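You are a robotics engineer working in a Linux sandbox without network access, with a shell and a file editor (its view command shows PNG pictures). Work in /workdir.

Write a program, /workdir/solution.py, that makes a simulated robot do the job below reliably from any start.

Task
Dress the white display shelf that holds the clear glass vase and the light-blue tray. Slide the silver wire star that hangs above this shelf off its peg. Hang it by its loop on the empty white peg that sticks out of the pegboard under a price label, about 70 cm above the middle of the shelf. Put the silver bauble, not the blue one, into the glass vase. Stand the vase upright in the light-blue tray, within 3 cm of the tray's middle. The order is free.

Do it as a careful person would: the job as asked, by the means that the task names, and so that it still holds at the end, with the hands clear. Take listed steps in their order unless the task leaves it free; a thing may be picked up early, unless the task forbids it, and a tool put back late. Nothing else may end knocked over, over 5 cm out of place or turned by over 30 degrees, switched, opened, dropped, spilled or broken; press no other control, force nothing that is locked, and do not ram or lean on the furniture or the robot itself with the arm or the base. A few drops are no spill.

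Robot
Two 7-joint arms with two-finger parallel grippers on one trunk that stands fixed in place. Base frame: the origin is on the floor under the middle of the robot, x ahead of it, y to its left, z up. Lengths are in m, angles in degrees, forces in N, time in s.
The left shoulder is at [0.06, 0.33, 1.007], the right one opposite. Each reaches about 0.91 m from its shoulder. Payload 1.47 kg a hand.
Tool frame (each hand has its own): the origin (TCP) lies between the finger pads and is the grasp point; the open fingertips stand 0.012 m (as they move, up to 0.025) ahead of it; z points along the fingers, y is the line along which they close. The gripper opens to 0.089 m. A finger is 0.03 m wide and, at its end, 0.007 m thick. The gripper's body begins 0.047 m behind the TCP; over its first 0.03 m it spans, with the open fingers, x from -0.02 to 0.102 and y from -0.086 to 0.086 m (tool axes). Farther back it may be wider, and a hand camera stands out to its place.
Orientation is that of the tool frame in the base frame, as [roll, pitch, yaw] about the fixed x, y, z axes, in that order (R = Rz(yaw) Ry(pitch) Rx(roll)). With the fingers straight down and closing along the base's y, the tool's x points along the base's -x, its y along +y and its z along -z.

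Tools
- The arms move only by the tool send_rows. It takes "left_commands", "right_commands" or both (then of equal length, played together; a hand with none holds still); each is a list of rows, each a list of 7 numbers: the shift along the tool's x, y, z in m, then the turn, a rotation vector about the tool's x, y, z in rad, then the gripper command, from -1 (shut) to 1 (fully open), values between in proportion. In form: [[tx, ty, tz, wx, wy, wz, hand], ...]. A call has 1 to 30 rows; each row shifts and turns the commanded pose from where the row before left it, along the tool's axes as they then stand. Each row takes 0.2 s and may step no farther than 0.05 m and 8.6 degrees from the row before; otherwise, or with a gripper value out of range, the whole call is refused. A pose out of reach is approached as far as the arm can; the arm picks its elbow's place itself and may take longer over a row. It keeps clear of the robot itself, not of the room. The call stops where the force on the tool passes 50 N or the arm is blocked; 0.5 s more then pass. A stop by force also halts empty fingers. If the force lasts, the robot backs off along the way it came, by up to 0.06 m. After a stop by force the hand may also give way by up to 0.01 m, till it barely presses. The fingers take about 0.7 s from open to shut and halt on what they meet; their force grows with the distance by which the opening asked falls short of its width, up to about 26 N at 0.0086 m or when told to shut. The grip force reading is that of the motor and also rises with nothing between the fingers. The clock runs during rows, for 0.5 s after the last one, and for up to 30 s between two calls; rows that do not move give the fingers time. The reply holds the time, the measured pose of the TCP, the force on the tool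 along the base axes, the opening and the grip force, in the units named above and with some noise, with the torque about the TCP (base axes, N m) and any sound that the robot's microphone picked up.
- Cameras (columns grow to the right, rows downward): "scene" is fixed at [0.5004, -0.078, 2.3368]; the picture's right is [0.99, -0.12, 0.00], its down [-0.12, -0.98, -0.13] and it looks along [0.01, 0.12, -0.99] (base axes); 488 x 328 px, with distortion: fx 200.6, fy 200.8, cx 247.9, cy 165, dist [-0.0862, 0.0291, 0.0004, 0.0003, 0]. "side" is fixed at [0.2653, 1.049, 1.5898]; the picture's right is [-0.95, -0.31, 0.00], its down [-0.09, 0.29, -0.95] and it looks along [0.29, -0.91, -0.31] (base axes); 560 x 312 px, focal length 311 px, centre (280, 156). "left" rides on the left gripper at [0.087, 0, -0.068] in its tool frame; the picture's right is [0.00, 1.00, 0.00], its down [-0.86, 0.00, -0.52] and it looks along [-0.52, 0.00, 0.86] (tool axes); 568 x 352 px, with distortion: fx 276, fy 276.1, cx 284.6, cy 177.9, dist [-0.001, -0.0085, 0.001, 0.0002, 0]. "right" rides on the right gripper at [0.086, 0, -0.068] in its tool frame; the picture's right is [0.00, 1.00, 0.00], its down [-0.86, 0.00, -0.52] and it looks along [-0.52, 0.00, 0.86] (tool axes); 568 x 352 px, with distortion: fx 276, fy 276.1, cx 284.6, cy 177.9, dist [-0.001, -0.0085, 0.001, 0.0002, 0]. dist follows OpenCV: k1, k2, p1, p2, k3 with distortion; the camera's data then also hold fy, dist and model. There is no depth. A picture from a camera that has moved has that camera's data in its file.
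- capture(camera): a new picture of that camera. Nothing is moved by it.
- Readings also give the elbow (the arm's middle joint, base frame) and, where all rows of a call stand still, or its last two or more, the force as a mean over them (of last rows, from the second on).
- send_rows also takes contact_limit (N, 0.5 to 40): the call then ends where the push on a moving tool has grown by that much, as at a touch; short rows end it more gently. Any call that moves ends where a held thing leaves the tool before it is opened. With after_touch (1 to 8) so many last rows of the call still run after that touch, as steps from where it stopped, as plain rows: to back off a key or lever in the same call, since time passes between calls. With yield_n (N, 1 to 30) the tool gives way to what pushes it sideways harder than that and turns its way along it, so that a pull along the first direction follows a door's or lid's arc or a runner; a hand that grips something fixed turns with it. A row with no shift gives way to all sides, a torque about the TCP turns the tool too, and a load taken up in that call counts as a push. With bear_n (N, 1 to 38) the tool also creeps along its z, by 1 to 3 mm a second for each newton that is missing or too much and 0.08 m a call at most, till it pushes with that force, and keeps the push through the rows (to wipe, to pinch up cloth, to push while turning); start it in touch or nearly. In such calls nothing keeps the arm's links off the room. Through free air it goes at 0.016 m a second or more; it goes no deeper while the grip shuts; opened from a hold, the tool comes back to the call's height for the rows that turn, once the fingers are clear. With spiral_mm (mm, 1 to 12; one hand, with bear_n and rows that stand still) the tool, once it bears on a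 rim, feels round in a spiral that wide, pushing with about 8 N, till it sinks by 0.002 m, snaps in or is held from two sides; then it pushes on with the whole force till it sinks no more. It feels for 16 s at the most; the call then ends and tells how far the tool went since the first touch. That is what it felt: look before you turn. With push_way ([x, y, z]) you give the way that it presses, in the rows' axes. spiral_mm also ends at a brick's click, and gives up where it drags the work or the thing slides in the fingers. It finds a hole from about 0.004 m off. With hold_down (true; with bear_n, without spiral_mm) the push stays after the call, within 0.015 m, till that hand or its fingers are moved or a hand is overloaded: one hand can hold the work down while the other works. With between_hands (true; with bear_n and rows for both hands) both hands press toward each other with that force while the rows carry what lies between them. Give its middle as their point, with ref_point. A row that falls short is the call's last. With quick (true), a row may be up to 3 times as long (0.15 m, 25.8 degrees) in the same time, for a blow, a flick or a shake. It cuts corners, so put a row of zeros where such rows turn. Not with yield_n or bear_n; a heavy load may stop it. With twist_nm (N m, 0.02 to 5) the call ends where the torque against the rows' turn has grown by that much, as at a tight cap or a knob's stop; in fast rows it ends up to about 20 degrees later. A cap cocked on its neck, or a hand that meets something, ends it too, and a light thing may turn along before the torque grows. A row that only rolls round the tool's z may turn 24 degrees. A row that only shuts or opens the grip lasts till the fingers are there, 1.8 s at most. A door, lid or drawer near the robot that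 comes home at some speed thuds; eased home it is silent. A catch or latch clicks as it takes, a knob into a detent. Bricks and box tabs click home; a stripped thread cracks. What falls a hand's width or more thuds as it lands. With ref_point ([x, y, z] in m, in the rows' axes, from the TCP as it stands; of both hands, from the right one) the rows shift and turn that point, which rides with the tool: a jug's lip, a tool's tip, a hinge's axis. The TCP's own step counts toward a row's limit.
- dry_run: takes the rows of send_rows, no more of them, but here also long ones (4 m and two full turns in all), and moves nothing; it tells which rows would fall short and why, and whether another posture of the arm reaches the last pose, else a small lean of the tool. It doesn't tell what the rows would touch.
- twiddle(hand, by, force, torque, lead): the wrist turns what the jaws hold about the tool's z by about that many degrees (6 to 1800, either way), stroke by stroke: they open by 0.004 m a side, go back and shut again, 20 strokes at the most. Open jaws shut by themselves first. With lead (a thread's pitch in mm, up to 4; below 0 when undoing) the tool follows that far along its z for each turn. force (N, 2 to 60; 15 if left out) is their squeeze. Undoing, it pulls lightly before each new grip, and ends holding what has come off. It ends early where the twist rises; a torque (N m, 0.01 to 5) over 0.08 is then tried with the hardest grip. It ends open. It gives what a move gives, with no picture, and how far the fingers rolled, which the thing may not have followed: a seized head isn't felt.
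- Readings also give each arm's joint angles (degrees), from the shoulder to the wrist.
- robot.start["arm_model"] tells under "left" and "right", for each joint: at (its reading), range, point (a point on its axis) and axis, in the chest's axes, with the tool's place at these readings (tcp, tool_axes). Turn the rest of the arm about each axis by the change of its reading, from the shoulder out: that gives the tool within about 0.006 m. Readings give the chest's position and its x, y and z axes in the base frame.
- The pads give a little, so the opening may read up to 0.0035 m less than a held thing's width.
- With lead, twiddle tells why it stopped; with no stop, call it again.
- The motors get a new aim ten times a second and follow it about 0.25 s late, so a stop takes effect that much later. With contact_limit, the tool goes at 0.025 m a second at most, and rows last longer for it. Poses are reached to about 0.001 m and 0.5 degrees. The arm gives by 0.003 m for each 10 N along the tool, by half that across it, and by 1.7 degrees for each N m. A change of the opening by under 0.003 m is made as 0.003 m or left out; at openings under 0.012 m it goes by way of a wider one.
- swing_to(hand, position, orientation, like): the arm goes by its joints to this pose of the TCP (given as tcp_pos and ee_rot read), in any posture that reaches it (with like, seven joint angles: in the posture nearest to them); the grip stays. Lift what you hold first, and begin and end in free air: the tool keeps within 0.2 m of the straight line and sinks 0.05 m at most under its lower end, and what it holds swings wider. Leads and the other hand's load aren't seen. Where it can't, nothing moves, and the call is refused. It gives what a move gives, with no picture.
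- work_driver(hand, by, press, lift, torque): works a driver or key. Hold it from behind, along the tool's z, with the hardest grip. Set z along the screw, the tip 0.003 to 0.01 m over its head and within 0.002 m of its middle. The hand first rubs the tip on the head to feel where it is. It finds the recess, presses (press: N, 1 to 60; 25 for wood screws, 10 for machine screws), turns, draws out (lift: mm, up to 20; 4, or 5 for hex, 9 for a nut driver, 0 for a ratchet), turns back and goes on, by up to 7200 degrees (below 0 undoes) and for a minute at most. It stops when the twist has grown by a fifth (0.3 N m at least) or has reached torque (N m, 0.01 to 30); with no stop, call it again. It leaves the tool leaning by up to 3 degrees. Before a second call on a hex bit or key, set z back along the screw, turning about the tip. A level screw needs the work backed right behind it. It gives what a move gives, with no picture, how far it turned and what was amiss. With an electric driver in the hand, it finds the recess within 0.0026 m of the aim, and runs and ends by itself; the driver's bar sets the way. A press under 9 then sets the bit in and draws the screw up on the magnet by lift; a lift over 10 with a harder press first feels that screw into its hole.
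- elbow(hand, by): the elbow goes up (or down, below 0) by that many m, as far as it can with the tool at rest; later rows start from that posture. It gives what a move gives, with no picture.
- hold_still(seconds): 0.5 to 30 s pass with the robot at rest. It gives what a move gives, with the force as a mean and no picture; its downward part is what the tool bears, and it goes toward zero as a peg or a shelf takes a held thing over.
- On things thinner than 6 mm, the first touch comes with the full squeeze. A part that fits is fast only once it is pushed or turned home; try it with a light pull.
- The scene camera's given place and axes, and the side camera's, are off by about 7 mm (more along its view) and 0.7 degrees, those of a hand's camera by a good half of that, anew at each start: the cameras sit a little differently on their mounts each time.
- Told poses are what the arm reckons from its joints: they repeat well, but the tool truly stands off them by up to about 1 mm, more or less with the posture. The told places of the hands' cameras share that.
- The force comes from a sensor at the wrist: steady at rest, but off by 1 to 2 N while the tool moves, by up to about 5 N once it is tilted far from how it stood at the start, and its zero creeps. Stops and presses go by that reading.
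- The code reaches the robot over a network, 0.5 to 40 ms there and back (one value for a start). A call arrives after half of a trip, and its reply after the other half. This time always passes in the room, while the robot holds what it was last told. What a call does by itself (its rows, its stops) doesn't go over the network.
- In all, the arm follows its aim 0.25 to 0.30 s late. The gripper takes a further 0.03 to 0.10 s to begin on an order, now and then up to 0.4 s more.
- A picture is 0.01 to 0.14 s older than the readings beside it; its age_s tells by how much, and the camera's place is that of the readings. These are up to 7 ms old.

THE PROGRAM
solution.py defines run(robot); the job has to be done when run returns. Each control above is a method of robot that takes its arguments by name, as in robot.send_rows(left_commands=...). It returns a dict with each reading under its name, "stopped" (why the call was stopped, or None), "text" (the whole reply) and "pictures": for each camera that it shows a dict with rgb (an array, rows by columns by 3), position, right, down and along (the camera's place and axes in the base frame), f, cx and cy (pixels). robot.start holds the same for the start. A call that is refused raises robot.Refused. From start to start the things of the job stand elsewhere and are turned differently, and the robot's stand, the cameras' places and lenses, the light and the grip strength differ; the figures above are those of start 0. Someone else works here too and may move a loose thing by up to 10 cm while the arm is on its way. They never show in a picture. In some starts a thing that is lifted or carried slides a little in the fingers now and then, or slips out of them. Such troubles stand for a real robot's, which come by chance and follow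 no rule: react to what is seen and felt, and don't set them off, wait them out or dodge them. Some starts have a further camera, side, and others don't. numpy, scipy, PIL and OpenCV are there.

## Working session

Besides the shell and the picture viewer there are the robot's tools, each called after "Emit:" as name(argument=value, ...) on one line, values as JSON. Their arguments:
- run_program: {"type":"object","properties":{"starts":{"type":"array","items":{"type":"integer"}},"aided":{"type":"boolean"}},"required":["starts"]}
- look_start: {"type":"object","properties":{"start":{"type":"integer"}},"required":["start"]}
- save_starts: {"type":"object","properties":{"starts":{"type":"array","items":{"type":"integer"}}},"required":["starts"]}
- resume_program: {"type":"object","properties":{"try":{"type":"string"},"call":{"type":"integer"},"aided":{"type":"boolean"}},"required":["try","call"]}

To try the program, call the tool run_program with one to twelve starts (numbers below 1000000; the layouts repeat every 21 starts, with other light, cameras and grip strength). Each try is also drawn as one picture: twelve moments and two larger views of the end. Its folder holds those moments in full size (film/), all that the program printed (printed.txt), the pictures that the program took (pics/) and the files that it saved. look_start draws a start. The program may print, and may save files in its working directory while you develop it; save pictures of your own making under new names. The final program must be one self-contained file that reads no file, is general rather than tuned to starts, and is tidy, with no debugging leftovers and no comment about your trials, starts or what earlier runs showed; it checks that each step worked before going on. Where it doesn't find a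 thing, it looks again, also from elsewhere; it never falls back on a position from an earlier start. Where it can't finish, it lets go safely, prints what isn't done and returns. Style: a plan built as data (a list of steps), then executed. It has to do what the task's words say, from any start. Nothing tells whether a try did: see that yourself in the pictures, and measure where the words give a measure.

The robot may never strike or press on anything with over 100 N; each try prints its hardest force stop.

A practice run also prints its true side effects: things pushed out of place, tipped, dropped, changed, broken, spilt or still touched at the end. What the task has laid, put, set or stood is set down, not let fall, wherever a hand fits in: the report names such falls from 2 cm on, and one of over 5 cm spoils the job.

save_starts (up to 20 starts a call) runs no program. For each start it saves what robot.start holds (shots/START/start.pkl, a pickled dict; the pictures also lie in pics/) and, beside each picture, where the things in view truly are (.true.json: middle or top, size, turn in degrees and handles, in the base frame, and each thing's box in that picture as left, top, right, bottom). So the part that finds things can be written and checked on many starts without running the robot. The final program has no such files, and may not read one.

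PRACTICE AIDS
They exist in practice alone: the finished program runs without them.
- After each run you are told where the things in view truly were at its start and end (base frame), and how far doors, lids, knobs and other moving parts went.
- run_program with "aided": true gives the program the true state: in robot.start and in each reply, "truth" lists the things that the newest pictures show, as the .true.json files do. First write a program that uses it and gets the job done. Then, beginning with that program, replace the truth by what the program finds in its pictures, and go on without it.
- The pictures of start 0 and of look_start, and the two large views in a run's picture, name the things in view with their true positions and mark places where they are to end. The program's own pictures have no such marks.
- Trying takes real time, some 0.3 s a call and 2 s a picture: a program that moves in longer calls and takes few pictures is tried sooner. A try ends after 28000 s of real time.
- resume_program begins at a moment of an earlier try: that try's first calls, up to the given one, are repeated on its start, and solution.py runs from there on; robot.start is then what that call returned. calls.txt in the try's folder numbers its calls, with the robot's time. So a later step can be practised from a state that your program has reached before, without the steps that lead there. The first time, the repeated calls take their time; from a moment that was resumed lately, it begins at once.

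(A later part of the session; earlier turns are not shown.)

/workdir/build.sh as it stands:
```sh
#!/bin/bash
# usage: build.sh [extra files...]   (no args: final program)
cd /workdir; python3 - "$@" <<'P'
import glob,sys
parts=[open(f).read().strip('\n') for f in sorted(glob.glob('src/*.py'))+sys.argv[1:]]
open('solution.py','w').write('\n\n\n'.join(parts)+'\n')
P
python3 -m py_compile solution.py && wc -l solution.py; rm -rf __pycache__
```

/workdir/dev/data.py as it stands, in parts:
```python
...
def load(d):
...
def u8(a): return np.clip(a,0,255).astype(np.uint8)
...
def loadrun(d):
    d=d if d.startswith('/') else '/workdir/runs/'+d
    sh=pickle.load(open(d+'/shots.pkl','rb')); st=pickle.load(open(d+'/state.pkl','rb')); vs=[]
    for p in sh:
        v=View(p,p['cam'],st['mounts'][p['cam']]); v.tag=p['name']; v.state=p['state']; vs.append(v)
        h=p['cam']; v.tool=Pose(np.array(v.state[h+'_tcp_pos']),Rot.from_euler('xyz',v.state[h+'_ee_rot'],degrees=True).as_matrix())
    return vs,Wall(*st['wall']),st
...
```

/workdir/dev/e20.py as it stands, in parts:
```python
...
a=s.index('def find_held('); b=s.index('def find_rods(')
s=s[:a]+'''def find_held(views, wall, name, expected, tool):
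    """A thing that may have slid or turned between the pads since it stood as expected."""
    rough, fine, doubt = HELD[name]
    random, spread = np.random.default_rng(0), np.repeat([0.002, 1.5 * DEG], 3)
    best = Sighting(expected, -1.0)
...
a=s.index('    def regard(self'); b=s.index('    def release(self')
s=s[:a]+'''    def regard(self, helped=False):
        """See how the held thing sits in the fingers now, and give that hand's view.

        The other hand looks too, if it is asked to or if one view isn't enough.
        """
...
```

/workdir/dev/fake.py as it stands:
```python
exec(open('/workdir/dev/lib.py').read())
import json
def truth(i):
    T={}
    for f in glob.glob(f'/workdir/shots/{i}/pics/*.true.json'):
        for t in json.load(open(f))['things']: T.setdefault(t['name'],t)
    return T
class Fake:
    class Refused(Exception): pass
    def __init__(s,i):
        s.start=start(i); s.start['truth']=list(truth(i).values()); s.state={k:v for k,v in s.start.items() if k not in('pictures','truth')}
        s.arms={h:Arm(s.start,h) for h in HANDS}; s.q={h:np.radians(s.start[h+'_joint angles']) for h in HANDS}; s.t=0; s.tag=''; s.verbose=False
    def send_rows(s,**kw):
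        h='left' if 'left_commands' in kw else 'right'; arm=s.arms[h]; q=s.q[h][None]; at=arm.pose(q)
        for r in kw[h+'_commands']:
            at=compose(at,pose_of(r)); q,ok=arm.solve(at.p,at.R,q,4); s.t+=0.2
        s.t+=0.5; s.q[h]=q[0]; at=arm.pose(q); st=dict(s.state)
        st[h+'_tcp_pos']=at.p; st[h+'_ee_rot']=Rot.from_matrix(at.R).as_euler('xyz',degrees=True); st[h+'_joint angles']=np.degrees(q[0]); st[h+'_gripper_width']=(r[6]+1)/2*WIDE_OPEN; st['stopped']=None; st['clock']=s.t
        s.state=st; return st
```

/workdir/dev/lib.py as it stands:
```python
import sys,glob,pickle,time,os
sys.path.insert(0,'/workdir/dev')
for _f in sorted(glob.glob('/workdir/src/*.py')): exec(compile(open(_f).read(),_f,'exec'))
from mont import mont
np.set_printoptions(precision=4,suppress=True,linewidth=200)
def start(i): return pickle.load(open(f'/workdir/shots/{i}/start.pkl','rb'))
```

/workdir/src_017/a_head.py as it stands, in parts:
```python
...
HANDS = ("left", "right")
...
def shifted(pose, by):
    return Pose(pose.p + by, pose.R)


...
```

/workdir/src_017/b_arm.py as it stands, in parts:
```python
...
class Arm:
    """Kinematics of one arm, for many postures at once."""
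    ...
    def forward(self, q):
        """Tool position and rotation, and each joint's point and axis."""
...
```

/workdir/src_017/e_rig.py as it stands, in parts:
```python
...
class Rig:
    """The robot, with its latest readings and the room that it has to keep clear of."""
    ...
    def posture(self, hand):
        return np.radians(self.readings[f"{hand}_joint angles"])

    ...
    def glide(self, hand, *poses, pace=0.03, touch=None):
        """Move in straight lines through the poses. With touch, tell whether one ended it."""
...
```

```bash
cd /workdir && cut -c1-210 runs/018_start65/log.txt | sed -n 1,190p
```

```text
== find_wall
1 shot 0 left find_wall
2 shot 1 right find_wall
   choose ['left'] 200 ('left', np.float64(1.7)) 0.8s
3 t 7.2 left 29 rows lim None [0.3477, 0.2721, 1.3394] q [13, -72, 10, 146, -56, 38, -2] F [-0.2, 0.1, -0.9] w 0.0888 g 0.1 
4 shot 2 left find_wall
   choose ['left'] 200 ('left', np.float64(1.6)) 0.5s
5 t 10.7 left 11 rows lim None [0.3346, 0.4229, 1.3438] q [21, -86, -24, 150, -42, 25, 14] F [-0.6, 0.3, -1.0] w 0.0888 g 0.0 
6 shot 3 left find_wall
   choose ['left'] 200 ('left', np.float64(3.0)) 0.8s
7 t 18.2 left 30 rows lim None [0.278, 0.3786, 1.1964] q [48, -56, -74, 122, 37, 113, -25] F [-3.5, -0.3, 1.0] w 0.0888 g 0.1 
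8 t 21.4 left 13 rows lim None [0.3813, 0.5907, 1.2669] q [37, -78, -70, 123, 43, 59, -90] F [-3.0, 0.0, -0.2] w 0.0888 g 0.1 
9 shot 4 left find_wall
   choose ['right'] 200 ('right', np.float64(2.2)) 0.6s
10 t 25.9 right 16 rows lim None [0.3918, -0.2517, 1.2621] q [26, -69, -12, 152, -5, 26, -70] F [-0.5, -0.1, -0.1] w 0.0888 g 0.1 
11 shot 5 right find_wall
   choose ['right'] 200 ('right', np.float64(2.8)) 0.9s
12 t 29.1 right 10 rows lim None [0.3903, -0.2171, 1.3836] q [68, -71, -27, 153, 14, -21, -52] F [-0.6, -0.2, 0.0] w 0.0888 g 0.0 
13 shot 6 right find_wall
   choose ['right'] 200 ('right', np.float64(3.1)) 0.9s
14 t 36.7 right 30 rows lim None [0.4055, -0.0159, 1.1665] q [51, -17, 19, 136, -91, 78, -99] F [-0.5, 0.0, 0.1] w 0.0888 g 0.0 
15 t 38.1 right 4 rows lim None [0.4075, 0.0015, 1.2387] q [46, -12, 24, 136, -114, 92, -106] F [-0.7, 0.0, 0.1] w 0.0888 g 0.0 
16 shot 7 right find_wall
== find_star_and_pegs
   find star [2, 3, 4, 5, 6, 7] [0.5973, 0.4838, 1.2228] [0.1, 0.0, -0.1] s0.61 4.7s
== measure_peg new peg
   choose ['right'] 200 ('right', np.float64(1.7)) 0.8s
17 t 47.1 right 11 rows lim None [0.4865, 0.0181, 1.4174] q [40, -19, 0, 106, -120, 21, -148] F [-0.4, -0.1, 0.2] w 0.0888 g 0.1 
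18 shot 8 right measure_peg
   choose ['right'] 200 ('right', np.float64(1.3)) 1.1s
19 t 51.2 right 14 rows lim None [0.4853, 0.0825, 1.3827] q [48, -4, 12, 104, -120, 65, -60] F [-0.6, 0.3, 0.6] w 0.0888 g 0.1 
20 shot 9 right measure_peg
   find new peg [8, 9] [0.5799, 0.0891, 1.4548] [0.0, 0.0, -0.0] s1.27 0.3s
== measure_peg old peg
   choose ['left'] 200 ('left', np.float64(0.9)) 1.1s
21 t 55.8 left 10 rows lim None [0.4174, 0.6581, 1.4596] q [48, -52, -66, 86, 46, 60, -45] F [-2.3, -0.5, -0.4] w 0.0888 g 0.0 
22 shot 10 left measure_peg
   choose ['left'] 200 ('left', np.float64(2.0)) 1.5s
23 t 63.8 left 29 rows lim None [0.3861, 0.3847, 1.4149] q [19, -63, -9, 134, -75, 36, -113] F [-0.2, 0.2, -1.0] w 0.0888 g 0.1 
24 shot 11 left measure_peg
   find old peg [10, 11] [0.4888, 0.4844, 1.484] [-0.0, 0.0, 0.0] s1.07 1.2s
== scan_shelf
   choose ['left'] 200 ('left', np.float64(3.6)) 2.8s
25 t 70.5 left 22 rows lim None [0.4041, 0.5051, 0.9401] q [28, -83, -90, 153, -24, 38, -96] F [-1.7, -0.9, -0.6] w 0.0888 g 0.0 
26 shot 12 left scan_shelf
   choose ['right'] 200 ('right', np.float64(1.0)) 2.1s
27 t 76.7 right 24 rows lim None [0.5096, 0.1192, 1.1734] q [46, 16, 12, 75, -35, 71, 63] F [-0.6, 0.0, -0.1] w 0.0888 g 0.0 
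28 shot 13 right scan_shelf
   choose ['right'] 200 ('right', np.float64(0.4)) 0.8s
29 t 79.8 right 8 rows lim None [0.5114, -0.1109, 1.1722] q [34, -18, -1, 115, -24, 54, 42] F [-0.2, 0.0, -0.1] w 0.0888 g 0.0 
30 shot 14 right scan_shelf
   choose ['right'] 200 ('right', np.float64(0.5)) 1.2s
31 t 82.6 right 7 rows lim None [0.5092, -0.3109, 1.175] q [32, -34, -21, 126, -24, 51, 20] F [-0.4, 0.4, 0.0] w 0.0888 g 0.0 
32 shot 15 right scan_shelf
   find vase [12, 13, 14, 15] [0.705, -0.3257, 0.76] [-0.0, 0.0, 45.4] s0.40 13.2s
   find tray [12, 13, 14, 15] [0.6545, -0.1099, 0.76] [0.0, -0.0, 91.5] s0.91 13.1s
   find silver bauble [12, 13, 14, 15] [0.7525, 0.2043, 0.79] [0.0, 0.0, -0.0] s0.58 1.7s
   find blue bauble [12, 13, 14, 15] [0.6476, 0.3004, 0.79] [0.0, 0.0, -0.0] s0.98 1.6s
== clear_hands
33 t 93.9 left 9 rows lim None [0.3317, 0.5558, 1.1867] q [9, -66, -46, 133, 2, 61, -38] F [-0.9, -0.5, -0.8] w 0.0888 g 0.0 
34 t 99.3 right 17 rows lim None [0.3192, -0.5712, 1.1993] q [20, -61, -32, 123, -37, 81, -3] F [-0.1, -0.1, 0.1] w 0.0888 g 0.1 
== take_bauble
== seize silver bauble
== reach silver bauble
   choose ['right'] 240 ('right', np.float64(3.7)) 3.8s
35 t 103.2 right 1 rows lim None [0.3185, -0.5724, 1.1991] q [20, -61, -32, 123, -37, 81, -3] F [-0.4, -0.2, -0.1] w 0.08 g 0.0 
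36 t 109.6 right 25 rows lim None [0.6973, 0.1701, 0.8274] q [57, 66, -30, 80, -5, -21, 35] F [-0.6, -0.2, 0.1] w 0.08 g 0.2 
37 shot 16 right reach
== spot silver bauble
   find silver bauble [16] [0.6481, 0.3004, 0.79] [-0.0, -0.0, -0.0] s0.76 0.4s
   choose ['right'] 240 ('right', np.float64(6.8)) 1.5s
38 t 112.0 right 1 rows lim None [0.6974, 0.1699, 0.8249] q [57, 66, -30, 79, -5, -21, 35] F [-0.5, -0.3, 0.5] w 0.08 g 0.0 
39 t 114.0 right 7 rows lim None [0.6009, 0.252, 0.8263] q [60, 62, -23, 84, -13, -27, 30] F [-0.2, -0.4, 0.3] w 0.08 g 0.0 
40 shot 17 right reach
== spot silver bauble
   find silver bauble [17] [0.7517, 0.2019, 0.79] [0.0, -0.0, 0.0] s0.74 0.3s
   choose ['right'] 240 ('right', np.float64(2.7)) 3.2s
41 t 115.7 right 1 rows lim None [0.6005, 0.2523, 0.8263] q [60, 62, -22, 84, -13, -27, 30] F [-0.2, -0.6, 0.2] w 0.08 g 0.0 
42 t 117.7 right 6 rows lim None [0.694, 0.1682, 0.8251] q [56, 65, -28, 81, -2, -22, 30] F [-0.6, -0.3, 0.1] w 0.08 g 0.0 
43 shot 18 right reach
== spot silver bauble
   find silver bauble [18] [0.7526, 0.2041, 0.79] [-0.0, 0.0, 0.0] s0.71 0.3s
44 t 118.7 right 1 rows lim None [0.6942, 0.1708, 0.8259] q [57, 66, -29, 80, -1, -22, 30] F [-0.6, -0.3, 0.1] w 0.08 g 0.0 
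45 t 119.8 hold_still [-1.02, -0.79, -0.94] [-0.64, -0.46, 0.09]
46 t 123.4 right 15 rows lim 4 [0.7483, 0.2004, 0.7925] q [46, 84, -24, 45, -2, -8, 30] F [-0.7, -0.1, 0.1] w 0.08 g 0.1 
47 t 125.2 right 1 rows lim None [0.7483, 0.2007, 0.7929] q [46, 84, -24, 45, -2, -7, 30] F [-0.7, -0.5, 0.4] w 0.0596 g 23.1 
48 t 126.8 right 4 rows lim None [0.7482, 0.2014, 0.8322] q [47, 77, -23, 52, -3, -7, 28] F [-0.6, -0.4, -0.4] w 0.0596 g 22.9 
== let_bauble_into_vase
== reach vase
   choose ['right'] 240 ('right', np.float64(1.2)) 0.4s
49 t 131.2 right 17 rows lim None [0.698, -0.3243, 1.1169] q [23, 2, -22, 111, -35, 22, 44] F [-0.2, 0.0, -0.4] w 0.0596 g 23.4 
50 shot 19 right reach
== spot vase
   find vase [19] [0.7483, -0.4007, 0.76] [-0.0, -0.0, 16.4] s0.18 1.5s
   choose ['left'] 200 ('left', np.float64(5.5)) 5.8s
51 t 141.0 left 30 rows lim None [0.565, -0.106, 1.1452] q [20, 11, 20, 91, 7, 41, -114] F [-1.6, -0.7, -0.5] w 0.0888 g 0.1 
52 t 142.2 left 2 rows lim None [0.5809, -0.1727, 1.0933] q [21, 27, 25, 78, 11, 44, -124] F [-1.8, -0.6, -0.8] w 0.0888 g 0.1 
53 shot 20 left spot
   find vase [19, 20] [0.738, -0.3839, 0.76] [-0.0, 0.0, 24.6] s0.09 1.9s
   find vase [20] [0.6865, -0.3093, 0.76] [0.0, -0.0, 43.9] s0.03 1.2s
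   choose ['left'] 200 ('left', np.float64(1.0)) 1.2s
54 t 147.4 left 8 rows lim None [0.5778, -0.147, 1.0356] q [1, 25, 47, 103, 54, 9, -131] F [-2.2, -1.3, -0.3] w 0.0888 g 0.1 
55 shot 21 left spot
   find vase [19, 20, 21] [0.7048, -0.3203, 0.76] [-0.0, 0.0, 52.2] s0.14 2.2s
   find vase [21] [0.6975, -0.3288, 0.76] [0.0, 0.0, 33.1] s0.18 0.5s
   choose ['left'] 200 None 1.4s
   !! spot the vase isn't to be seen
   !! reach the vase isn't to be seen
   !! let_bauble_into_vase the vase isn't to be seen
== let_go_if_lost
== let_bauble_into_vase
== reach vase
   choose ['right'] 240 ('right', np.float64(0.5)) 1.4s
56 t 153.3 right 9 rows lim None [0.6987, -0.3301, 1.1162] q [6, 2, -7, 123, -7, -7, 6] F [-0.1, -1.4, 0.7] w 0.0596 g 22.9 
57 shot 22 right reach
== spot vase
   find vase [22] [0.7419, -0.4422, 0.76] [0.0, -0.0, 47.3] s0.01 0.6s
   choose ['left'] 200 ('left', np.float64(3.6)) 1.6s
58 t 156.4 left 6 rows lim None [0.6092, -0.224, 0.9898] q [48, 36, -1, 88, 28, 4, -67] F [-1.1, 0.9, 1.4] w 0.0888 g 0.0 
59 shot 23 left spot
   find vase [22, 23] [0.7096, -0.3262, 0.76] [0.0, 0.0, 47.0] s0.27 1.4s
   find vase [23] [0.7097, -0.3263, 0.76] [-0.0, -0.0, 47.0] s0.41 0.7s
60 t 165.5 left 24 rows lim None [0.3714, 0.5616, 1.2189] q [6, -43, -44, 116, 17, 73, -46] F [-0.1, 0.4, -1.0] w 0.0888 g 0.0 
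   choose ['right'] 240 ('right', np.float64(0.5)) 0.8s
61 t 167.3 right 3 rows lim None [0.6931, -0.433, 1.1175] q [-2, 2, -8, 114, 5, 14, -4] F [-0.8, -2.0, 0.6] w 0.0592 g 21.2 
   !! reach the right arm fell short of its aim
   !! let_bauble_into_vase the right arm fell short of its aim
== let_go_if_lost
== let_bauble_into_vase
== reach vase
   choose ['right'] 240 ('right', np.float64(0.9)) 0.6s
62 t 169.7 right 5 rows lim None [0.7063, -0.3125, 1.1121] q [8, 3, -10, 121, -18, -7, 17] F [-0.4, 3.7, -1.4] w 0.0592 g 22.1 
   !! reach the right arm fell short of its aim
   !! let_bauble_into_vase the right arm fell short of its aim
== let_go_if_lost
== put_bauble_back
63 t 175.3 right 23 rows lim None [0.3298, -0.562, 1.1927] q [5, -54, -28, 126, -23, 71, -12] F [-0.3, 0.1, 0.2] w 0.0592 g 21.2 
64 t 182.6 right 27 rows lim None [0.7462, 0.2005, 0.832] q [48, 77, -21, 53, 6, -8, 18] F [-0.3, -0.4, 0.3] w 0.0592 g 21.9 
== put_down
65 t 186.0 right 24 rows lim 4 [0.7463, 0.2014, 0.7979] q [48, 83, -23, 47, 8, -8, 19] F [-0.1, 0.0, 1.3] w 0.0592 g 21.6 stopped in row 15 (right hand): the force on the tool changed by as much as was asked; t
== release
66 t 187.8 right 1 rows lim None [0.7456, 0.2019, 0.7971] q [48, 83, -23, 47, 8, -8, 19] F [-0.5, -0.3, 0.3] w 0.0796 g 0.1 
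67 t 190.8 right 12 rows lim 5 [0.6994, 0.1761, 0.8254] q [54, 66, -22, 77, 7, -20, 17] F [-0.5, 0.2, 0.7] w 0.0796 g 0.0 
== clear_hands
68 t 198.3 right 30 rows lim None [0.3334, -0.4742, 1.2057] q [4, -56, -14, 130, -22, 75, -5] F [-0.1, -0.1, 0.0] w 0.0796 g 0.0 
69 t 199.4 right 2 rows lim None [0.3367, -0.5562, 1.173] q [-1, -48, -21, 128, -27, 73, -5] F [-0.2, -0.1, 0.0] w 0.0796 g 0.1 
70 t 200.4 right 1 rows lim None [0.3369, -0.5552, 1.1734] q [-1, -48, -21, 128, -27, 73, -5] F [-0.2, -0.1, 0.0] w 0.0884 g 0.2 
== take_vase
== seize vase
== reach vase
   choose ('left', 'right') 2160 ('right', np.float64(2.7)) 1.2s
71 t 202.9 right 1 rows lim None [0.3369, -0.5552, 1.1734] q [-1, -48, -21, 128, -27, 73, -5] F [-0.1, 0.0, 0.0] w 0.0304 g 0.0 
72 t 208.0 right 22 rows lim None [0.7243, -0.3414, 1.0965] q [-10, 32, 24, 58, -28, 81, 144] F [0.1, -0.4, -0.3] w 0.0304 g 0.1 
73 shot 24 right reach
== spot vase
   find vase [24] [0.7038, -0.3262, 0.76] [0.0, -0.0, 45.4] s0.50 0.9s
74 t 209.7 right 1 rows lim None [0.7185, -0.3408, 1.0981] q [-11, 31, 24, 60, -27, 81, 145] F [-0.1, -0.1, 0.0] w 0.0304 g 0.2 
75 t 210.8 hold_still [-1.33, -0.87, -0.62] [-0.12, -0.07, 0.13]
76 t 213.8 right 12 rows lim 4 [0.7319, -0.3535, 1.0413] q [-12, 32, 23, 67, -27, 72, 147] F [-0.2, -0.1, 0.1] w 0.0304 g 0.0 
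77 t 215.0 right 1 rows lim None [0.7318, -0.3535, 1.0414] q [-12, 32, 23, 68, -28, 72, 147] F [-0.5, 0.3, 0.0] w 0.0032 g 20.9 
78 t 216.7 right 4 rows lim None [0.7318, -0.3536, 1.0561] q [-12, 32, 23, 64, -26, 75, 146] F [-0.5, -0.1, -9.7] w 0.0032 g 20.5 
== weigh
79 t 217.9 hold_still [-1.37, -0.82, -0.64] [-0.38, -0.04, -9.77]
== carry_vase_to_tray
== carry_vase
80 t 228.7 right 27 rows lim 4 [0.6917, -0.12, 1.0683] q [0, 31, 34, 68, -30, 74, 138] F [-0.2, -0.2, -9.4] w 0.0032 g 20.3 
== regard
81 shot 25 right regard
   find held [25] [0.6522, -0.1069, 0.7881] [0.8, -0.1, 75.3] s0.63 1.8s
      slip vase [-0.6, 3.5, 1.0] [0.7, 0.1, -0.2] s0.63
== spot tray
   find tray [25] [0.6535, -0.11, 0.76] [0.0, 0.0, 91.7] s0.69 0.1s
== set_vase_down
82 t 234.0 right 21 rows lim 5 [0.6929, -0.1198, 1.0434] q [-1, 30, 33, 72, -30, 69, 139] F [0.0, -0.1, -7.3] w 0.0032 g 20.5 stopped in row 16 (right hand): the force on the tool changed by as much as was aske
== release
83 t 235.0 right 1 rows lim None [0.6921, -0.1192, 1.0439] q [-1, 30, 33, 72, -30, 69, 139] F [-0.3, 0.1, 0.0] w 0.03 g 0.1 
84 t 238.0 right 12 rows lim 5 [0.6741, -0.1147, 1.1005] q [1, 28, 33, 67, -28, 77, 137] F [-0.4, -0.2, -0.2] w 0.03 g 0.0 
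== check_vase
== look_into_vase
   choose ('left', 'right') 200 ('right', np.float64(0.8)) 4.9s
85 t 243.6 right 17 rows lim None [0.5901, -0.1142, 1.1335] q [-10, 0, 35, 99, -9, 57, 21] F [-0.2, -0.3, -0.2] w 0.03 g 0.1 
86 shot 26 right look_into_vase
   choose ('left', 'right') 200 ('right', np.float64(0.5)) 2.1s
87 t 247.2 right 7 rows lim None [0.5373, -0.1053, 1.1209] q [-11, -18, 37, 121, -9, 40, 31] F [-0.3, -0.4, 0.1] w 0.03 g 0.1 
88 shot 27 right look_into_vase
== spot vase
   find vase [26, 27] [0.6547, -0.109, 0.76] [-0.0, 0.0, 15.6] s0.39 4.2s
== spot tray
   find tray [26, 27] [0.6549, -0.1103, 0.76] [0.0, -0.0, 91.7] s0.58 0.9s
== clear_hands
```

View /workdir/runs/018_start65/film.png

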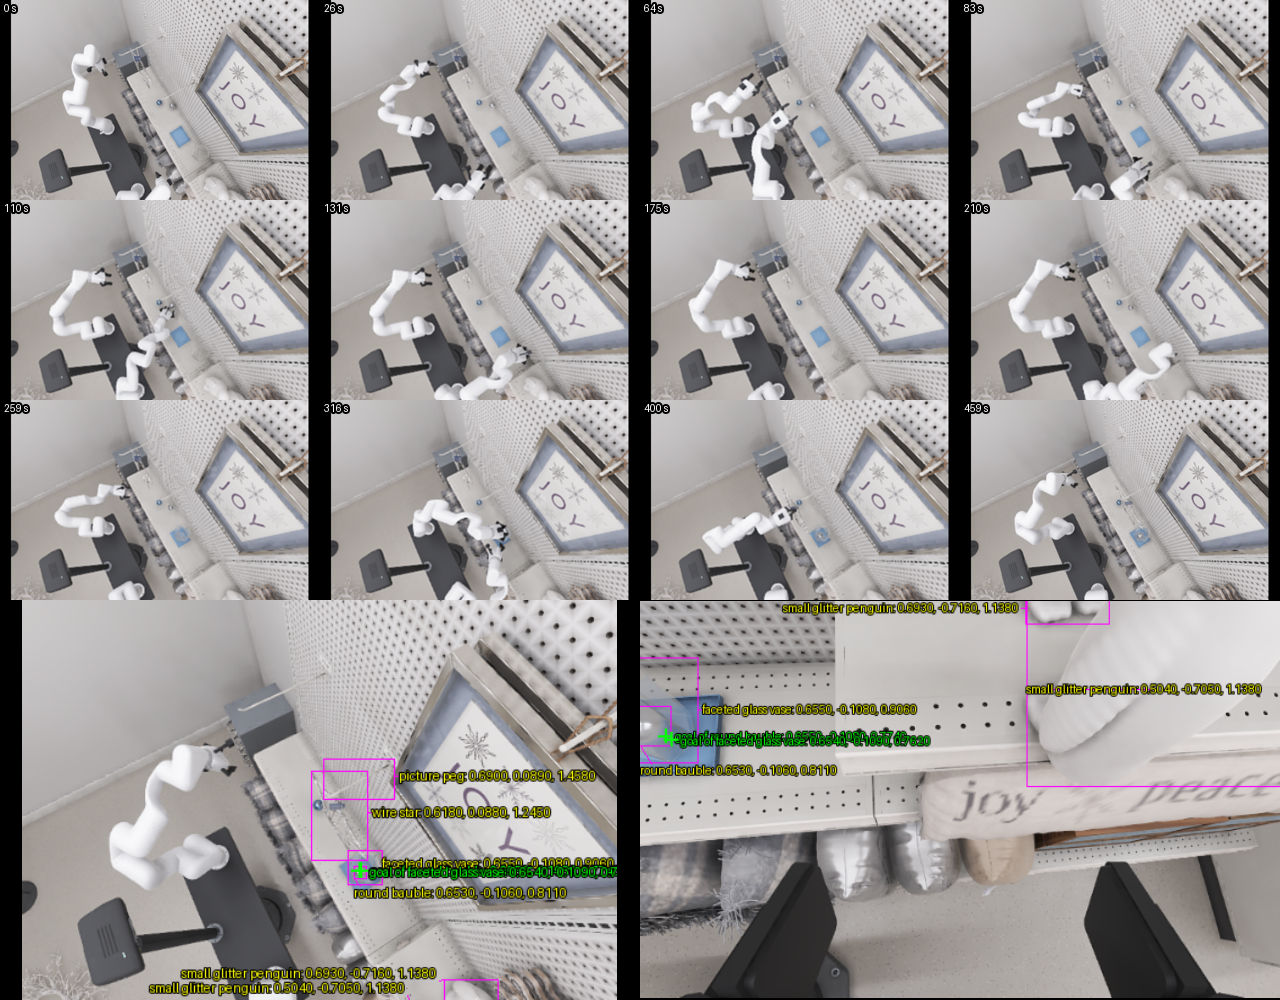

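```bash
cd /workdir && ls runs/018_start65 runs/018_start65/pics | head -30; sed -n 54,64p runs/018_start65/calls.txt | cut -c1-900; python3 - <<'E'
import pickle
sh=pickle.load(open('runs/018_start65/shots.pkl','rb'))
print(sh[23]['state']['text'][:1500])
import os; os.chdir('/workdir')
exec(open('/workdir/dev/data.py').read())
vs,wall,st=loadrun('018_start65')
ims=[u8(vs[i].rgb) for i in (16,17,19,20,21,22)]
cv2.imwrite('v/a.png',np.vstack([np.hstack(ims[k:k+2]) for k in (0,2,4)])[...,::-1])
E
```

```text
runs/018_start65:
calls.txt
film
film.png
log.txt
pics
printed.txt
shots.pkl
solution.py
state.pkl

runs/018_start65/pics:
000_left.json
000_left.png
000_right.json
000_right.png
000_scene.json
000_scene.png
000_side.json
000_side.png
001_left.json
001_left.png
002_right.json
002_right.png
005_left.json
005_left.png
007_left.json
007_left.png
011_left.json
011_left.png
54 147.4 s send_rows
55 147.4 s capture
56 153.3 s send_rows
57 153.3 s capture
58 156.4 s send_rows
59 156.4 s capture
60 165.5 s send_rows
61 167.3 s send_rows
62 169.7 s send_rows
63 175.3 s send_rows
64 182.6 s send_rows
clock: 156.4
left_tcp_pos: [0.6092, -0.224, 0.9898]
left_ee_rot: [-140.6, -38.4, -102.1]
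left_force: [-1.1, 0.9, 1.4]
left_ft_torque: [0.02, -0.06, 0.15]
left_gripper_width: 0.0888
left_grasp_force: 0.0
left_joint angles: [48.3, 36.0, -1.2, 87.8, 28.2, 3.9, -67.4]
left_elbow: [0.204, 0.17, 1.213]
right_tcp_pos: [0.7022, -0.3334, 1.1187]
right_ee_rot: [178.3, -62.1, 1.0]
right_force: [2.5, -2.7, -0.5]
right_ft_torque: [0.06, -0.04, 0.26]
right_gripper_width: 0.0596
right_grasp_force: 22.3
right_joint angles: [7.2, 2.0, -9.2, 122.6, -9.6, -6.8, 8.5]
right_elbow: [0.123, -0.33, 1.298]
left joints allow a turn about the tool's z of: [170.0, -270.0]
chest position: [0.0004, 0.0007, 1.0072]
chest axes: [[1.0, 0.0001, -0.0003], [-0.0001, 1.0, -0.0006], [0.0003, 0.0006, 1.0]]
```

View /workdir/v/a.png

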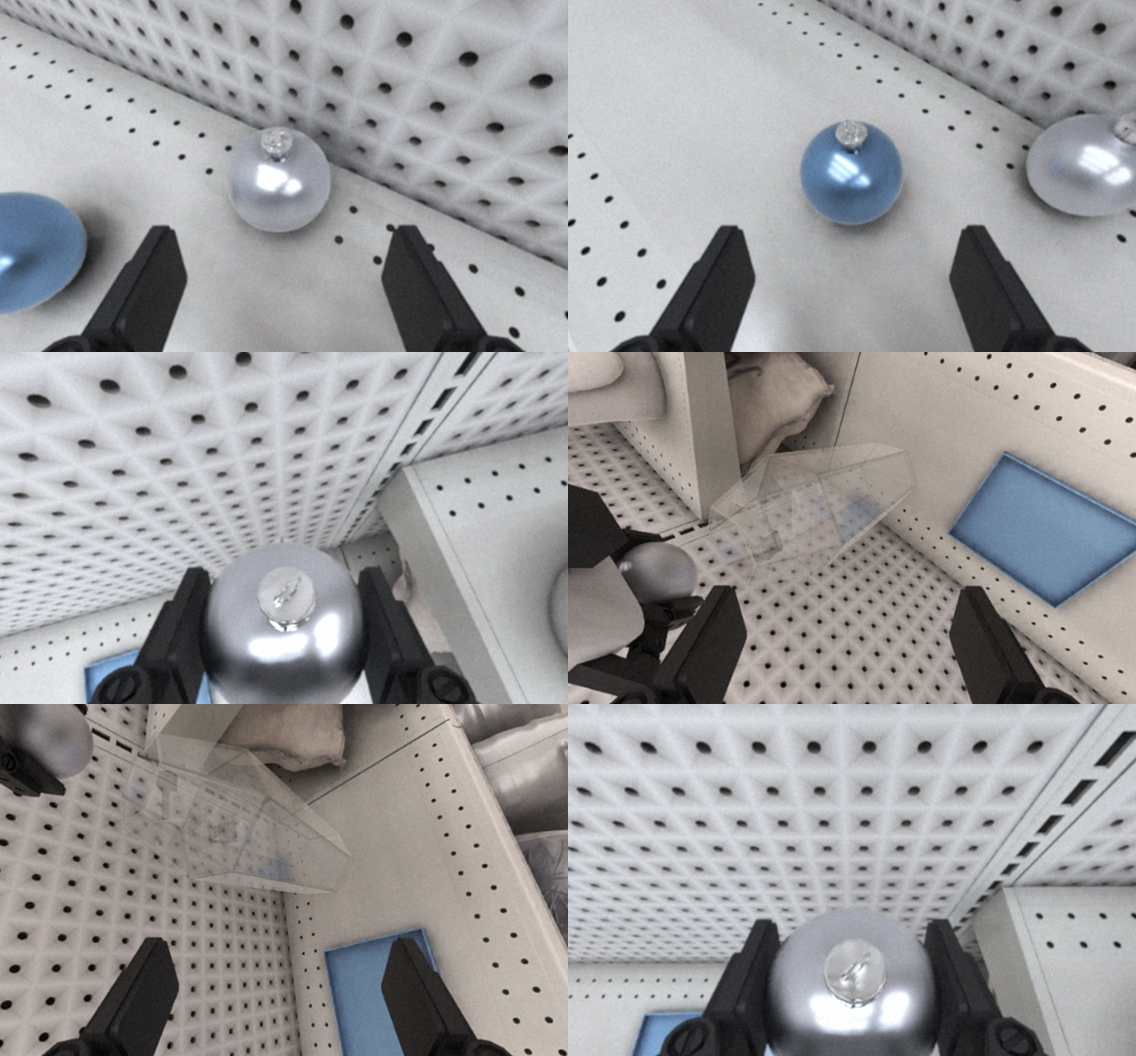

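```bash
cd /workdir && cat > solution.py <<'E'
def run(robot):
    keys=['clock','right_tcp_pos','right_ee_rot','right_force','right_joint angles','right_elbow','left_tcp_pos','left_joint angles']
    print(robot.start['text'][:900])
    for k in range(4):
        r=robot.hold_still(seconds=0.5)
        print([r[k] for k in keys])
E
```

```text
(no output)
```

Emit:
resume_program(try="018_start65", call=60)

```text
start 65: the program ran to its end; ended at 170 s after 4 calls; force stops 0; side effects: penguin small was pushed out of place; bauble is still touched; picture: runs/019_start65/film.png
truly, at the start (base frame, m): wire star middle [0.596, 0.484, 1.275], turned -90.0 degrees; picture peg top [0.69, 0.089, 1.458], turned -90.0 degrees; round bauble middle [0.751, 0.205, 0.797], turned -16.0 degrees; vase top [0.705, -0.325, 0.772], turned 46.0 degrees; faceted glass vase middle [0.705, -0.325, 0.904], turned 46.0 degrees; weighing tray floor top [0.654, -0.109, 0.762], turned 92.0 degrees; small glitter penguin middle [0.624, -0.563, 1.138], turned -60.0 degrees
truly, at the end (base frame, m): wire star middle [0.596, 0.484, 1.275], turned -90.0 degrees; picture peg top [0.69, 0.089, 1.458], turned -90.0 degrees; round bauble middle [0.665, -0.454, 1.106], turned -64.0 degrees; vase top [0.705, -0.325, 0.772], turned 46.0 degrees; faceted glass vase middle [0.705, -0.325, 0.904], turned 46.0 degrees; weighing tray floor top [0.654, -0.109, 0.762], turned 92.0 degrees; small glitter penguin middle [0.693, -0.716, 1.138], turned -78.0 degrees; small glitter penguin middle [0.504, -0.705, 1.138], turned 103.0 degrees; small glitter penguin middle [0.639, -0.89, 1.138], turned -87.0 degrees
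clock: 165.5
left_tcp_pos: [0.3715, 0.5616, 1.2188]
left_ee_rot: [158.2, -46.5, 0.4]
left_force: [-0.1, 0.4, -1.0]
left_ft_torque: [-0.04, -0.1, 0.08]
left_gripper_width: 0.0888
left_grasp_force: 0.1
left_joint angles: [5.9, -42.6, -43.7, 116.1, 16.6, 72.8, -46.5]
left_elbow: [-0.106, 0.384, 1.2479]
right_tcp_pos: [0.694, -0.2813, 1.1147]
right_ee_rot: [178.8, -61.9, 5.2]
right_force: [0.8, 29.5, 2.2]
right_ft_torque: [-1.36, 0.29, -2.27]
right_gripper_width: 0.0596
right_grasp_force: 23.1
right_joint angles: [2.8, 1.0, 1.0, 124.6, -1.3, -7.5, 0.8]
right_elbow: [0.1183, -0.3259, 1.2989]
left joints allow a turn about the tool's z of: [190.0, -240.0]
chest position: [0.0004, 0.0046, 1.0068]
chest axes: [[1.0, 0.0005, -0.0004], [-0.0005, 1.0, -0.0048], [0.0004, 0.0048, 1.0]]
[166.5, [0.674, -0.4732, 1.1145], [-176.5, -62.1, -16.4], [-9.3, -27.2, -0.3], [-0.6, 0.0, -11.0, 125.4, 6.1, -7.7, -4.1], [0.1109, -0.341, 1.3], [0.3727, 0.546, 1.2249], [5.9, -42.5, -43.3, 116.2, 16.8, 72.9, -46.6]]
[167.6, [0.6969, -0.3149, 1.1097], [177.5, -61.8, 3.8], [1.5, 25.7, -1.1], [2.8, 1.7, -2.7, 124.5, -5.7, -8.1, 4.1], [0.121, -0.329, 1.298], [0.3712, 0.5597, 1.2181], [5.8, -42.6, -44.0, 116.3, 16.7, 72.9, -46.6]]
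[168.6, [0.6837, -0.3945, 1.1209], [-176.1, -62.7, -10.0], [-1.4, -13.2, 4.5], [-0.8, -0.6, -3.5, 125.6, 8.2, -7.8, -5.6], [0.1092, -0.3341, 1.3001], [0.3713, 0.5514, 1.2237], [5.8, -42.6, -43.4, 116.2, 16.7, 72.8, -46.4]]
[169.6, [0.6892, -0.4312, 1.1076], [178.6, -61.7, -7.7], [2.1, -31.2, -3.4], [0.5, 1.8, -10.3, 124.5, -4.0, -8.0, 3.2], [0.121, -0.3389, 1.2981], [0.3724, 0.5538, 1.2224], [6.0, -42.6, -43.8, 116.1, 16.8, 72.9, -46.6]]
```

```bash
cd /workdir && ./build.sh dev/wrap.py && cat dev/fake.py | head -60; cat > dev/sing.py <<'E'
exec(open('/workdir/dev/data.py').read())
import re
S=pickle.load(open('/workdir/shots/0/start.pkl','rb')); arms={h:Arm(S,h) for h in HANDS}
def sig(arm,q):
    tcp,rot,points,axes=arm.forward(q)
    J=np.concatenate([np.cross(axes,tcp[:,None]-points),0.3*axes],2)
    return np.linalg.svd(J,compute_uv=False)[:,-1]
if __name__=='__main__':
  rows=[]
  for d in sorted(glob.glob('runs/%s_start*'%(sys.argv[1] if len(sys.argv)>1 else '01[5678]'))):
    for l in open(d+'/log.txt'):
        m=re.match(r'(\d+) t \S+ (left|right) (\d+) rows lim \S+ (\[.*?\]) q (\[.*?\]) F (\[.*?\])',l)
        if m:
            q=np.radians(eval(m[5])); rows.append((sig(arms[m[2]],q)[0],d[5:],m[1],m[2],m[3],m[5],m[6]))
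  rows.sort(); s=np.array([r[0] for r in rows]); print(len(s),np.percentile(s,[0,0.5,1,2,5,10,25,50,90]).round(3))
  for r in rows[:45]: print('%.3f'%r[0],*r[1:])
E
python3 dev/sing.py
```

```text
1870 solution.py
exec(open('/workdir/dev/lib.py').read())
import json
def truth(i):
    T={}
    for f in glob.glob(f'/workdir/shots/{i}/pics/*.true.json'):
        for t in json.load(open(f))['things']: T.setdefault(t['name'],t)
    return T
class Fake:
    class Refused(Exception): pass
    def __init__(s,i):
        s.start=start(i); s.start['truth']=list(truth(i).values()); s.state={k:v for k,v in s.start.items() if k not in('pictures','truth')}
        s.arms={h:Arm(s.start,h) for h in HANDS}; s.q={h:np.radians(s.start[h+'_joint angles']) for h in HANDS}; s.t=0; s.tag=''; s.verbose=False
    def send_rows(s,**kw):
        h='left' if 'left_commands' in kw else 'right'; arm=s.arms[h]; q=s.q[h][None]; at=arm.pose(q)
        for r in kw[h+'_commands']:
            at=compose(at,pose_of(r)); q,ok=arm.solve(at.p,at.R,q,4); s.t+=0.2
        s.t+=0.5; s.q[h]=q[0]; at=arm.pose(q); st=dict(s.state)
        st[h+'_tcp_pos']=at.p; st[h+'_ee_rot']=Rot.from_matrix(at.R).as_euler('xyz',degrees=True); st[h+'_joint angles']=np.degrees(q[0]); st[h+'_gripper_width']=(r[6]+1)/2*WIDE_OPEN; st['stopped']=None; st['clock']=s.t
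        s.state=st; return st
3392 [0.004 0.025 0.029 0.034 0.042 0.051 0.071 0.1   0.138]
0.004 016_start27 90 left 21 [-11, -47, 1, 137, -90, -9, -84] [0.3, 5.6, -2.5]
0.007 018_start65 56 right 9 [6, 2, -7, 123, -7, -7, 6] [-0.1, -1.4, 0.7]
0.008 018_start65 62 right 5 [8, 3, -10, 121, -18, -7, 17] [-0.4, 3.7, -1.4]
0.012 016_start28 126 left 22 [-8, -55, 21, 144, 94, -5, -74] [0.4, 1.4, -0.8]
0.015 016_start28 106 left 12 [13, -60, -30, 147, -95, -3, -114] [1.1, 0.2, 2.9]
0.016 016_start27 93 left 10 [7, -50, -25, 141, -80, -10, -122] [-0.2, 2.5, -2.4]
0.019 018_start65 136 left 30 [-24, -50, 21, 138, -78, -10, -90] [-1.3, 0.2, -2.8]
0.019 016_start34 94 left 30 [13, -49, -36, 141, -78, -11, -131] [-2.3, 0.5, -0.8]
0.021 017_start46 116 left 17 [-18, -59, 20, 144, -83, -21, -73] [0.0, 0.3, -1.9]
0.023 016_start31 92 left 1 [-17, -57, -8, 152, -81, -21, -107] [0.1, 0.0, 0.8]
0.023 016_start28 127 left 17 [-6, -55, 18, 142, 94, 1, -69] [0.7, 3.6, -1.1]
0.023 016_start28 97 left 13 [20, -56, -31, 140, -90, 1, -118] [-0.5, 2.3, -1.2]
0.024 016_start31 90 left 6 [-17, -56, -8, 152, -81, -22, -108] [0.2, 0.0, 1.0]
0.024 016_start30 119 right 3 [40, -17, 15, 106, -91, 0, 26] [0.8, -0.1, 0.3]
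0.025 016_start28 129 left 10 [-6, -51, 6, 141, 94, 2, -90] [-0.3, 1.9, -1.2]
0.025 016_start28 128 left 17 [-4, -54, 17, 140, 94, 2, -68] [0.3, 3.2, -1.3]
0.025 017_start46 110 left 15 [33, -47, -62, 126, -102, -16, -120] [0.3, 0.3, -0.6]
0.025 017_start46 111 left 1 [33, -47, -62, 126, -102, -16, -120] [0.7, -0.6, 1.6]
0.025 016_start31 87 left 9 [-19, -56, -7, 152, -82, -23, -106] [0.4, -0.8, 0.3]
0.025 016_start31 89 left 1 [-19, -56, -7, 152, -82, -23, -106] [0.4, -0.1, 0.7]
0.025 018_start58 16 right 30 [51, -10, 0, 128, -15, -19, 16] [0.4, 1.1, 1.7]
0.025 016_start30 115 right 6 [46, -12, 10, 104, -74, 0, 1] [0.0, -0.5, 0.1]
0.027 016_start31 84 left 25 [-20, -56, -6, 152, -82, -24, -105] [0.9, -0.1, 0.8]
0.027 016_start31 86 left 1 [-20, -56, -6, 152, -82, -24, -105] [0.9, 0.1, 1.1]
0.027 018_start64 115 left 17 [6, -51, 10, 139, 107, -13, 80] [-0.6, 0.6, -1.3]
0.027 018_start65 137 left 13 [-37, -50, 42, 130, -76, -6, -81] [-1.3, 0.2, -2.6]
0.028 017_start48 17 right 12 [21, -23, 30, 106, 95, -26, 28] [-0.2, 0.3, -0.1]
0.028 016_start27 17 right 12 [21, -23, 30, 105, 97, -26, 26] [-1.5, -0.4, 0.7]
0.028 017_start46 112 left 3 [29, -42, -60, 124, -102, -19, -116] [0.2, 0.8, -2.0]
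0.029 017_start41 83 left 30 [-23, -46, 22, 129, -110, -8, -64] [0.1, 2.6, -3.1]
0.029 016_start34 95 left 4 [19, -59, -38, 144, -78, -2, -135] [-2.3, 0.7, -0.7]
0.029 016_start27 91 left 14 [-2, -47, 0, 137, -79, 0, -91] [1.4, 6.9, -3.3]
0.029 017_start41 93 left 13 [-35, -46, 38, 124, -109, -7, -59] [0.0, 2.8, -3.1]
0.029 016_start28 138 left 12 [-7, -55, 6, 145, 101, 3, -98] [1.5, 0.9, 3.5]
0.029 018_start55 90 left 17 [29, -56, -17, 136, 103, -19, 61] [4.6, 1.8, -7.2]
0.029 016_start31 19 right 10 [0, -53, 28, 130, 80, -1, 44] [0.1, -0.3, 0.2]
0.029 016_start30 91 left 24 [4, -47, -24, 134, -109, -13, -90] [0.3, 0.4, -2.2]
0.029 017_start41 102 left 13 [-33, -46, 38, 125, -109, -5, -60] [-0.1, 2.4, -3.0]
0.029 016_start27 98 right 7 [9, -15, 41, 107, -42, -9, 54] [-1.7, -0.1, -0.3]
0.030 016_start37 17 right 16 [-7, -17, 41, 109, 43, -15, 82] [0.0, 0.0, 0.3]
0.030 016_start30 117 left 30 [-25, -63, -12, 132, -84, -27, -42] [1.4, 1.6, -5.4]
0.030 017_start53 18 right 9 [-7, -42, 35, 119, 83, 1, 54] [0.8, -0.8, 0.0]
0.030 016_start28 93 left 22 [11, -46, -35, 132, -108, -15, -97] [0.0, -0.2, -1.1]
0.030 017_start39 39 left 28 [132, -90, -103, 40, -22, 106, -109] [-2.0, -0.4, -1.6]
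0.031 017_start41 84 left 10 [-37, -47, 39, 124, -110, -7, -57] [0.2, 2.4, -3.2]
```

```bash
cd /workdir && cat > dev/x_sing.py <<'E'
def sig(arm,q):
    tcp,rot,points,axes=arm.forward(q)
    J=np.concatenate([np.cross(axes,tcp[:,None]-points),0.3*axes],2)
    return np.linalg.svd(J,compute_uv=False)[:,-1]
def run(robot):
    rig=Rig(robot); h='left'; arm=rig.arms[h]
    Q=[[70,-30,0,123,0,-7,0],[70,-20,0,123,0,-7,0],[70,-14,0,123,0,-7,0],[70,-9,0,123,0,-7,0],[70,0,0,123,0,35,0],[70,0,0,123,0,22,0],[70,0,0,123,0,14,0],[70,0,0,123,0,7,0],
       [70,-47,0,137,-50,-9,-84],[70,-47,0,137,-65,-9,-84],[70,-47,0,137,-75,-9,-84],[70,-47,0,137,-83,-9,-84],[70,-47,0,137,-90,-35,-84],[70,-47,0,137,-90,-25,-84],[70,-47,0,137,-90,-18,-84],[70,-47,0,137,-90,-9,-84],[70,-47,0,137,-90,10,-84],[70,-47,0,137,-90,3,-84],[70,-4,0,123,0,-7,0]]
    for q in Q:
        pose=arm.pose(np.radians(q))
        try: rig.readings=robot.swing_to(hand=h,position=pose.p.tolist(),orientation=Rot.from_matrix(pose.R).as_euler('xyz',degrees=True).tolist(),like=q)
        except robot.Refused as e: print(q,'refused',str(e)[:80]); continue
        try:
            rig.glide(h,shifted(pose,0.02*pose.R[:,1]),pose,pace=0.02)
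        except Trouble as e: print('   ',e)
        P=[];Fo=[]
        for k in range(10):
            rig.readings=robot.hold_still(seconds=0.5+0.07*k); P.append(rig.pose(h).p); Fo.append(rig.readings[h+'_force'])
        P=np.array(P);Fo=np.array(Fo)
        print('s%.3f'%sig(arm,rig.posture(h))[0],np.degrees(rig.posture(h)).round().astype(int).tolist(),'mm early %.1f late %.1f'%(np.ptp(P[:5],axis=0).max()*1000,np.ptp(P[5:],axis=0).max()*1000),'F %.1f %.1f'%(np.ptp(Fo[:5],axis=0).max(),np.ptp(Fo[5:],axis=0).max()))
E
./build.sh dev/x_sing.py
```

```text
1810 solution.py
```

Emit:
run_program(starts=[0,65])

```text
start 0: the program ran to its end; ended at 287 s after 217 calls; force stops 0; side effects: none; picture: runs/020_start0/film.png
truly, at the start (base frame, m): wire star middle [0.596, 0.384, 1.275], turned -90.0 degrees; picture peg top [0.69, -0.011, 1.458], turned -90.0 degrees; round bauble middle [0.59, 0.142, 0.797], turned 109.0 degrees; vase top [0.557, -0.455, 0.772], turned 169.0 degrees; faceted glass vase middle [0.557, -0.455, 0.904], turned 169.0 degrees; weighing tray floor top [0.599, -0.022, 0.762], turned 7.0 degrees
truly, at the end (base frame, m): wire star middle [0.596, 0.384, 1.275], turned -90.0 degrees; picture peg top [0.69, -0.011, 1.458], turned -90.0 degrees; round bauble middle [0.59, 0.142, 0.797], turned 109.0 degrees; vase top [0.557, -0.455, 0.772], turned 169.0 degrees; faceted glass vase middle [0.557, -0.455, 0.904], turned 169.0 degrees; weighing tray floor top [0.599, -0.022, 0.762], turned 7.0 degrees
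s0.037 [123, -26, -21, 101, 96, -32, -110] mm early 0.0 late 0.0 F 0.4 0.3
s0.035 [62, -20, 12, 120, 38, -6, -33] mm early 0.1 late 0.1 F 0.5 0.4
s0.030 [70, -14, 2, 123, 9, -7, -8] mm early 0.1 late 0.1 F 0.3 0.5
s0.020 [68, -9, 3, 123, 9, -7, -8] mm early 0.1 late 0.1 F 0.3 0.4
s0.101 [62, 0, 8, 123, 0, 35, 0] mm early 0.0 late 0.0 F 0.4 0.2
s0.070 [62, 0, 8, 123, 0, 22, 0] mm early 0.1 late 0.0 F 0.4 0.3
s0.051 [61, 0, 9, 123, 0, 14, 0] mm early 0.0 late 0.0 F 0.2 0.2
s0.035 [60, 0, 10, 123, 2, 7, -1] mm early 0.0 late 0.0 F 0.3 0.4
s0.048 [70, -47, -1, 136, -56, -9, -79] mm early 0.1 late 0.0 F 0.4 0.5
s0.038 [70, -47, 0, 138, -63, -9, -86] mm early 0.1 late 0.0 F 0.3 0.3
s0.031 [69, -47, 1, 138, -68, -10, -90] mm early 0.0 late 0.0 F 0.4 0.2
s0.013 [69, -47, 0, 138, -81, -10, -85] mm early 0.1 late 0.1 F 0.3 0.4
[70, -47, 0, 137, -90, -35, -84] refused it found no way there; nothing moved
s0.031 [68, -47, 1, 136, -90, -27, -83] mm early 0.0 late 0.0 F 0.5 0.3
s0.016 [68, -47, 1, 137, -89, -19, -84] mm early 0.0 late 0.1 F 0.2 0.4
s0.009 [64, -48, 3, 138, -84, -13, -88] mm early 0.1 late 0.1 F 0.4 0.4
s0.039 [67, -47, 2, 137, -89, 9, -84] mm early 0.0 late 0.0 F 0.4 0.4
s0.026 [68, -47, 1, 137, -88, 2, -86] mm early 0.1 late 0.0 F 0.3 0.4
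s0.010 [67, -4, 3, 123, -2, -7, 2] mm early 0.1 late 0.1 F 0.3 0.4

start 65: the program ran to its end; ended at 292 s after 217 calls; force stops 0; side effects: none; picture: runs/020_start65/film.png
truly, at the start (base frame, m): wire star middle [0.596, 0.484, 1.275], turned -90.0 degrees; picture peg top [0.69, 0.089, 1.458], turned -90.0 degrees; round bauble middle [0.751, 0.205, 0.797], turned -16.0 degrees; vase top [0.705, -0.325, 0.772], turned 46.0 degrees; faceted glass vase middle [0.705, -0.325, 0.904], turned 46.0 degrees; weighing tray floor top [0.654, -0.109, 0.762], turned 92.0 degrees; small glitter penguin middle [0.624, -0.563, 1.138], turned -60.0 degrees
truly, at the end (base frame, m): wire star middle [0.596, 0.484, 1.275], turned -90.0 degrees; picture peg top [0.69, 0.089, 1.458], turned -90.0 degrees; round bauble middle [0.751, 0.205, 0.797], turned -16.0 degrees; vase top [0.705, -0.325, 0.772], turned 46.0 degrees; faceted glass vase middle [0.705, -0.325, 0.904], turned 46.0 degrees; weighing tray floor top [0.654, -0.109, 0.762], turned 92.0 degrees; small glitter penguin middle [0.624, -0.563, 1.138], turned -60.0 degrees
s0.037 [123, -26, -21, 101, 95, -32, -109] mm early 0.0 late 0.0 F 0.2 0.2
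s0.043 [70, -20, 0, 123, 1, -7, -1] mm early 0.0 late 0.0 F 0.1 0.2
s0.031 [70, -14, 0, 123, 1, -7, -1] mm early 0.0 late 0.0 F 0.2 0.2
s0.020 [70, -9, 1, 123, 1, -7, -1] mm early 0.0 late 0.0 F 0.2 0.2
s0.103 [66, 0, 4, 123, 0, 36, 0] mm early 0.0 late 0.1 F 0.2 0.2
s0.070 [65, 0, 5, 123, 0, 22, 0] mm early 0.1 late 0.0 F 0.1 0.2
s0.052 [64, 0, 5, 123, 0, 14, 0] mm early 0.1 late 0.1 F 0.2 0.2
s0.036 [64, 0, 6, 123, 0, 7, 1] mm early 0.0 late 0.0 F 0.2 0.2
s0.049 [69, -47, 0, 136, -55, -9, -79] mm early 0.0 late 0.0 F 0.1 0.2
s0.039 [69, -47, 1, 138, -63, -9, -86] mm early 0.0 late 0.0 F 0.1 0.2
s0.031 [69, -47, 1, 139, -68, -10, -90] mm early 0.1 late 0.1 F 0.1 0.1
s0.014 [68, -47, 1, 138, -80, -10, -86] mm early 0.0 late 0.0 F 0.2 0.1
[70, -47, 0, 137, -90, -35, -84] refused it found no way there; nothing moved
s0.029 [69, -47, 0, 138, -88, -26, -86] mm early 0.0 late 0.0 F 0.2 0.2
s0.018 [67, -47, 1, 136, -91, -20, -82] mm early 0.0 late 0.0 F 0.2 0.2
s0.020 [66, -48, 2, 140, -76, -11, -97] mm early 0.1 late 0.1 F 0.2 0.2
s0.040 [68, -47, 2, 137, -87, 9, -86] mm early 0.0 late 0.0 F 0.2 0.1
s0.023 [67, -47, 1, 137, -89, 1, -84] mm early 0.1 late 0.0 F 0.1 0.2
s0.010 [69, -4, 0, 123, -4, -7, 3] mm early 0.1 late 0.1 F 0.2 0.2
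```

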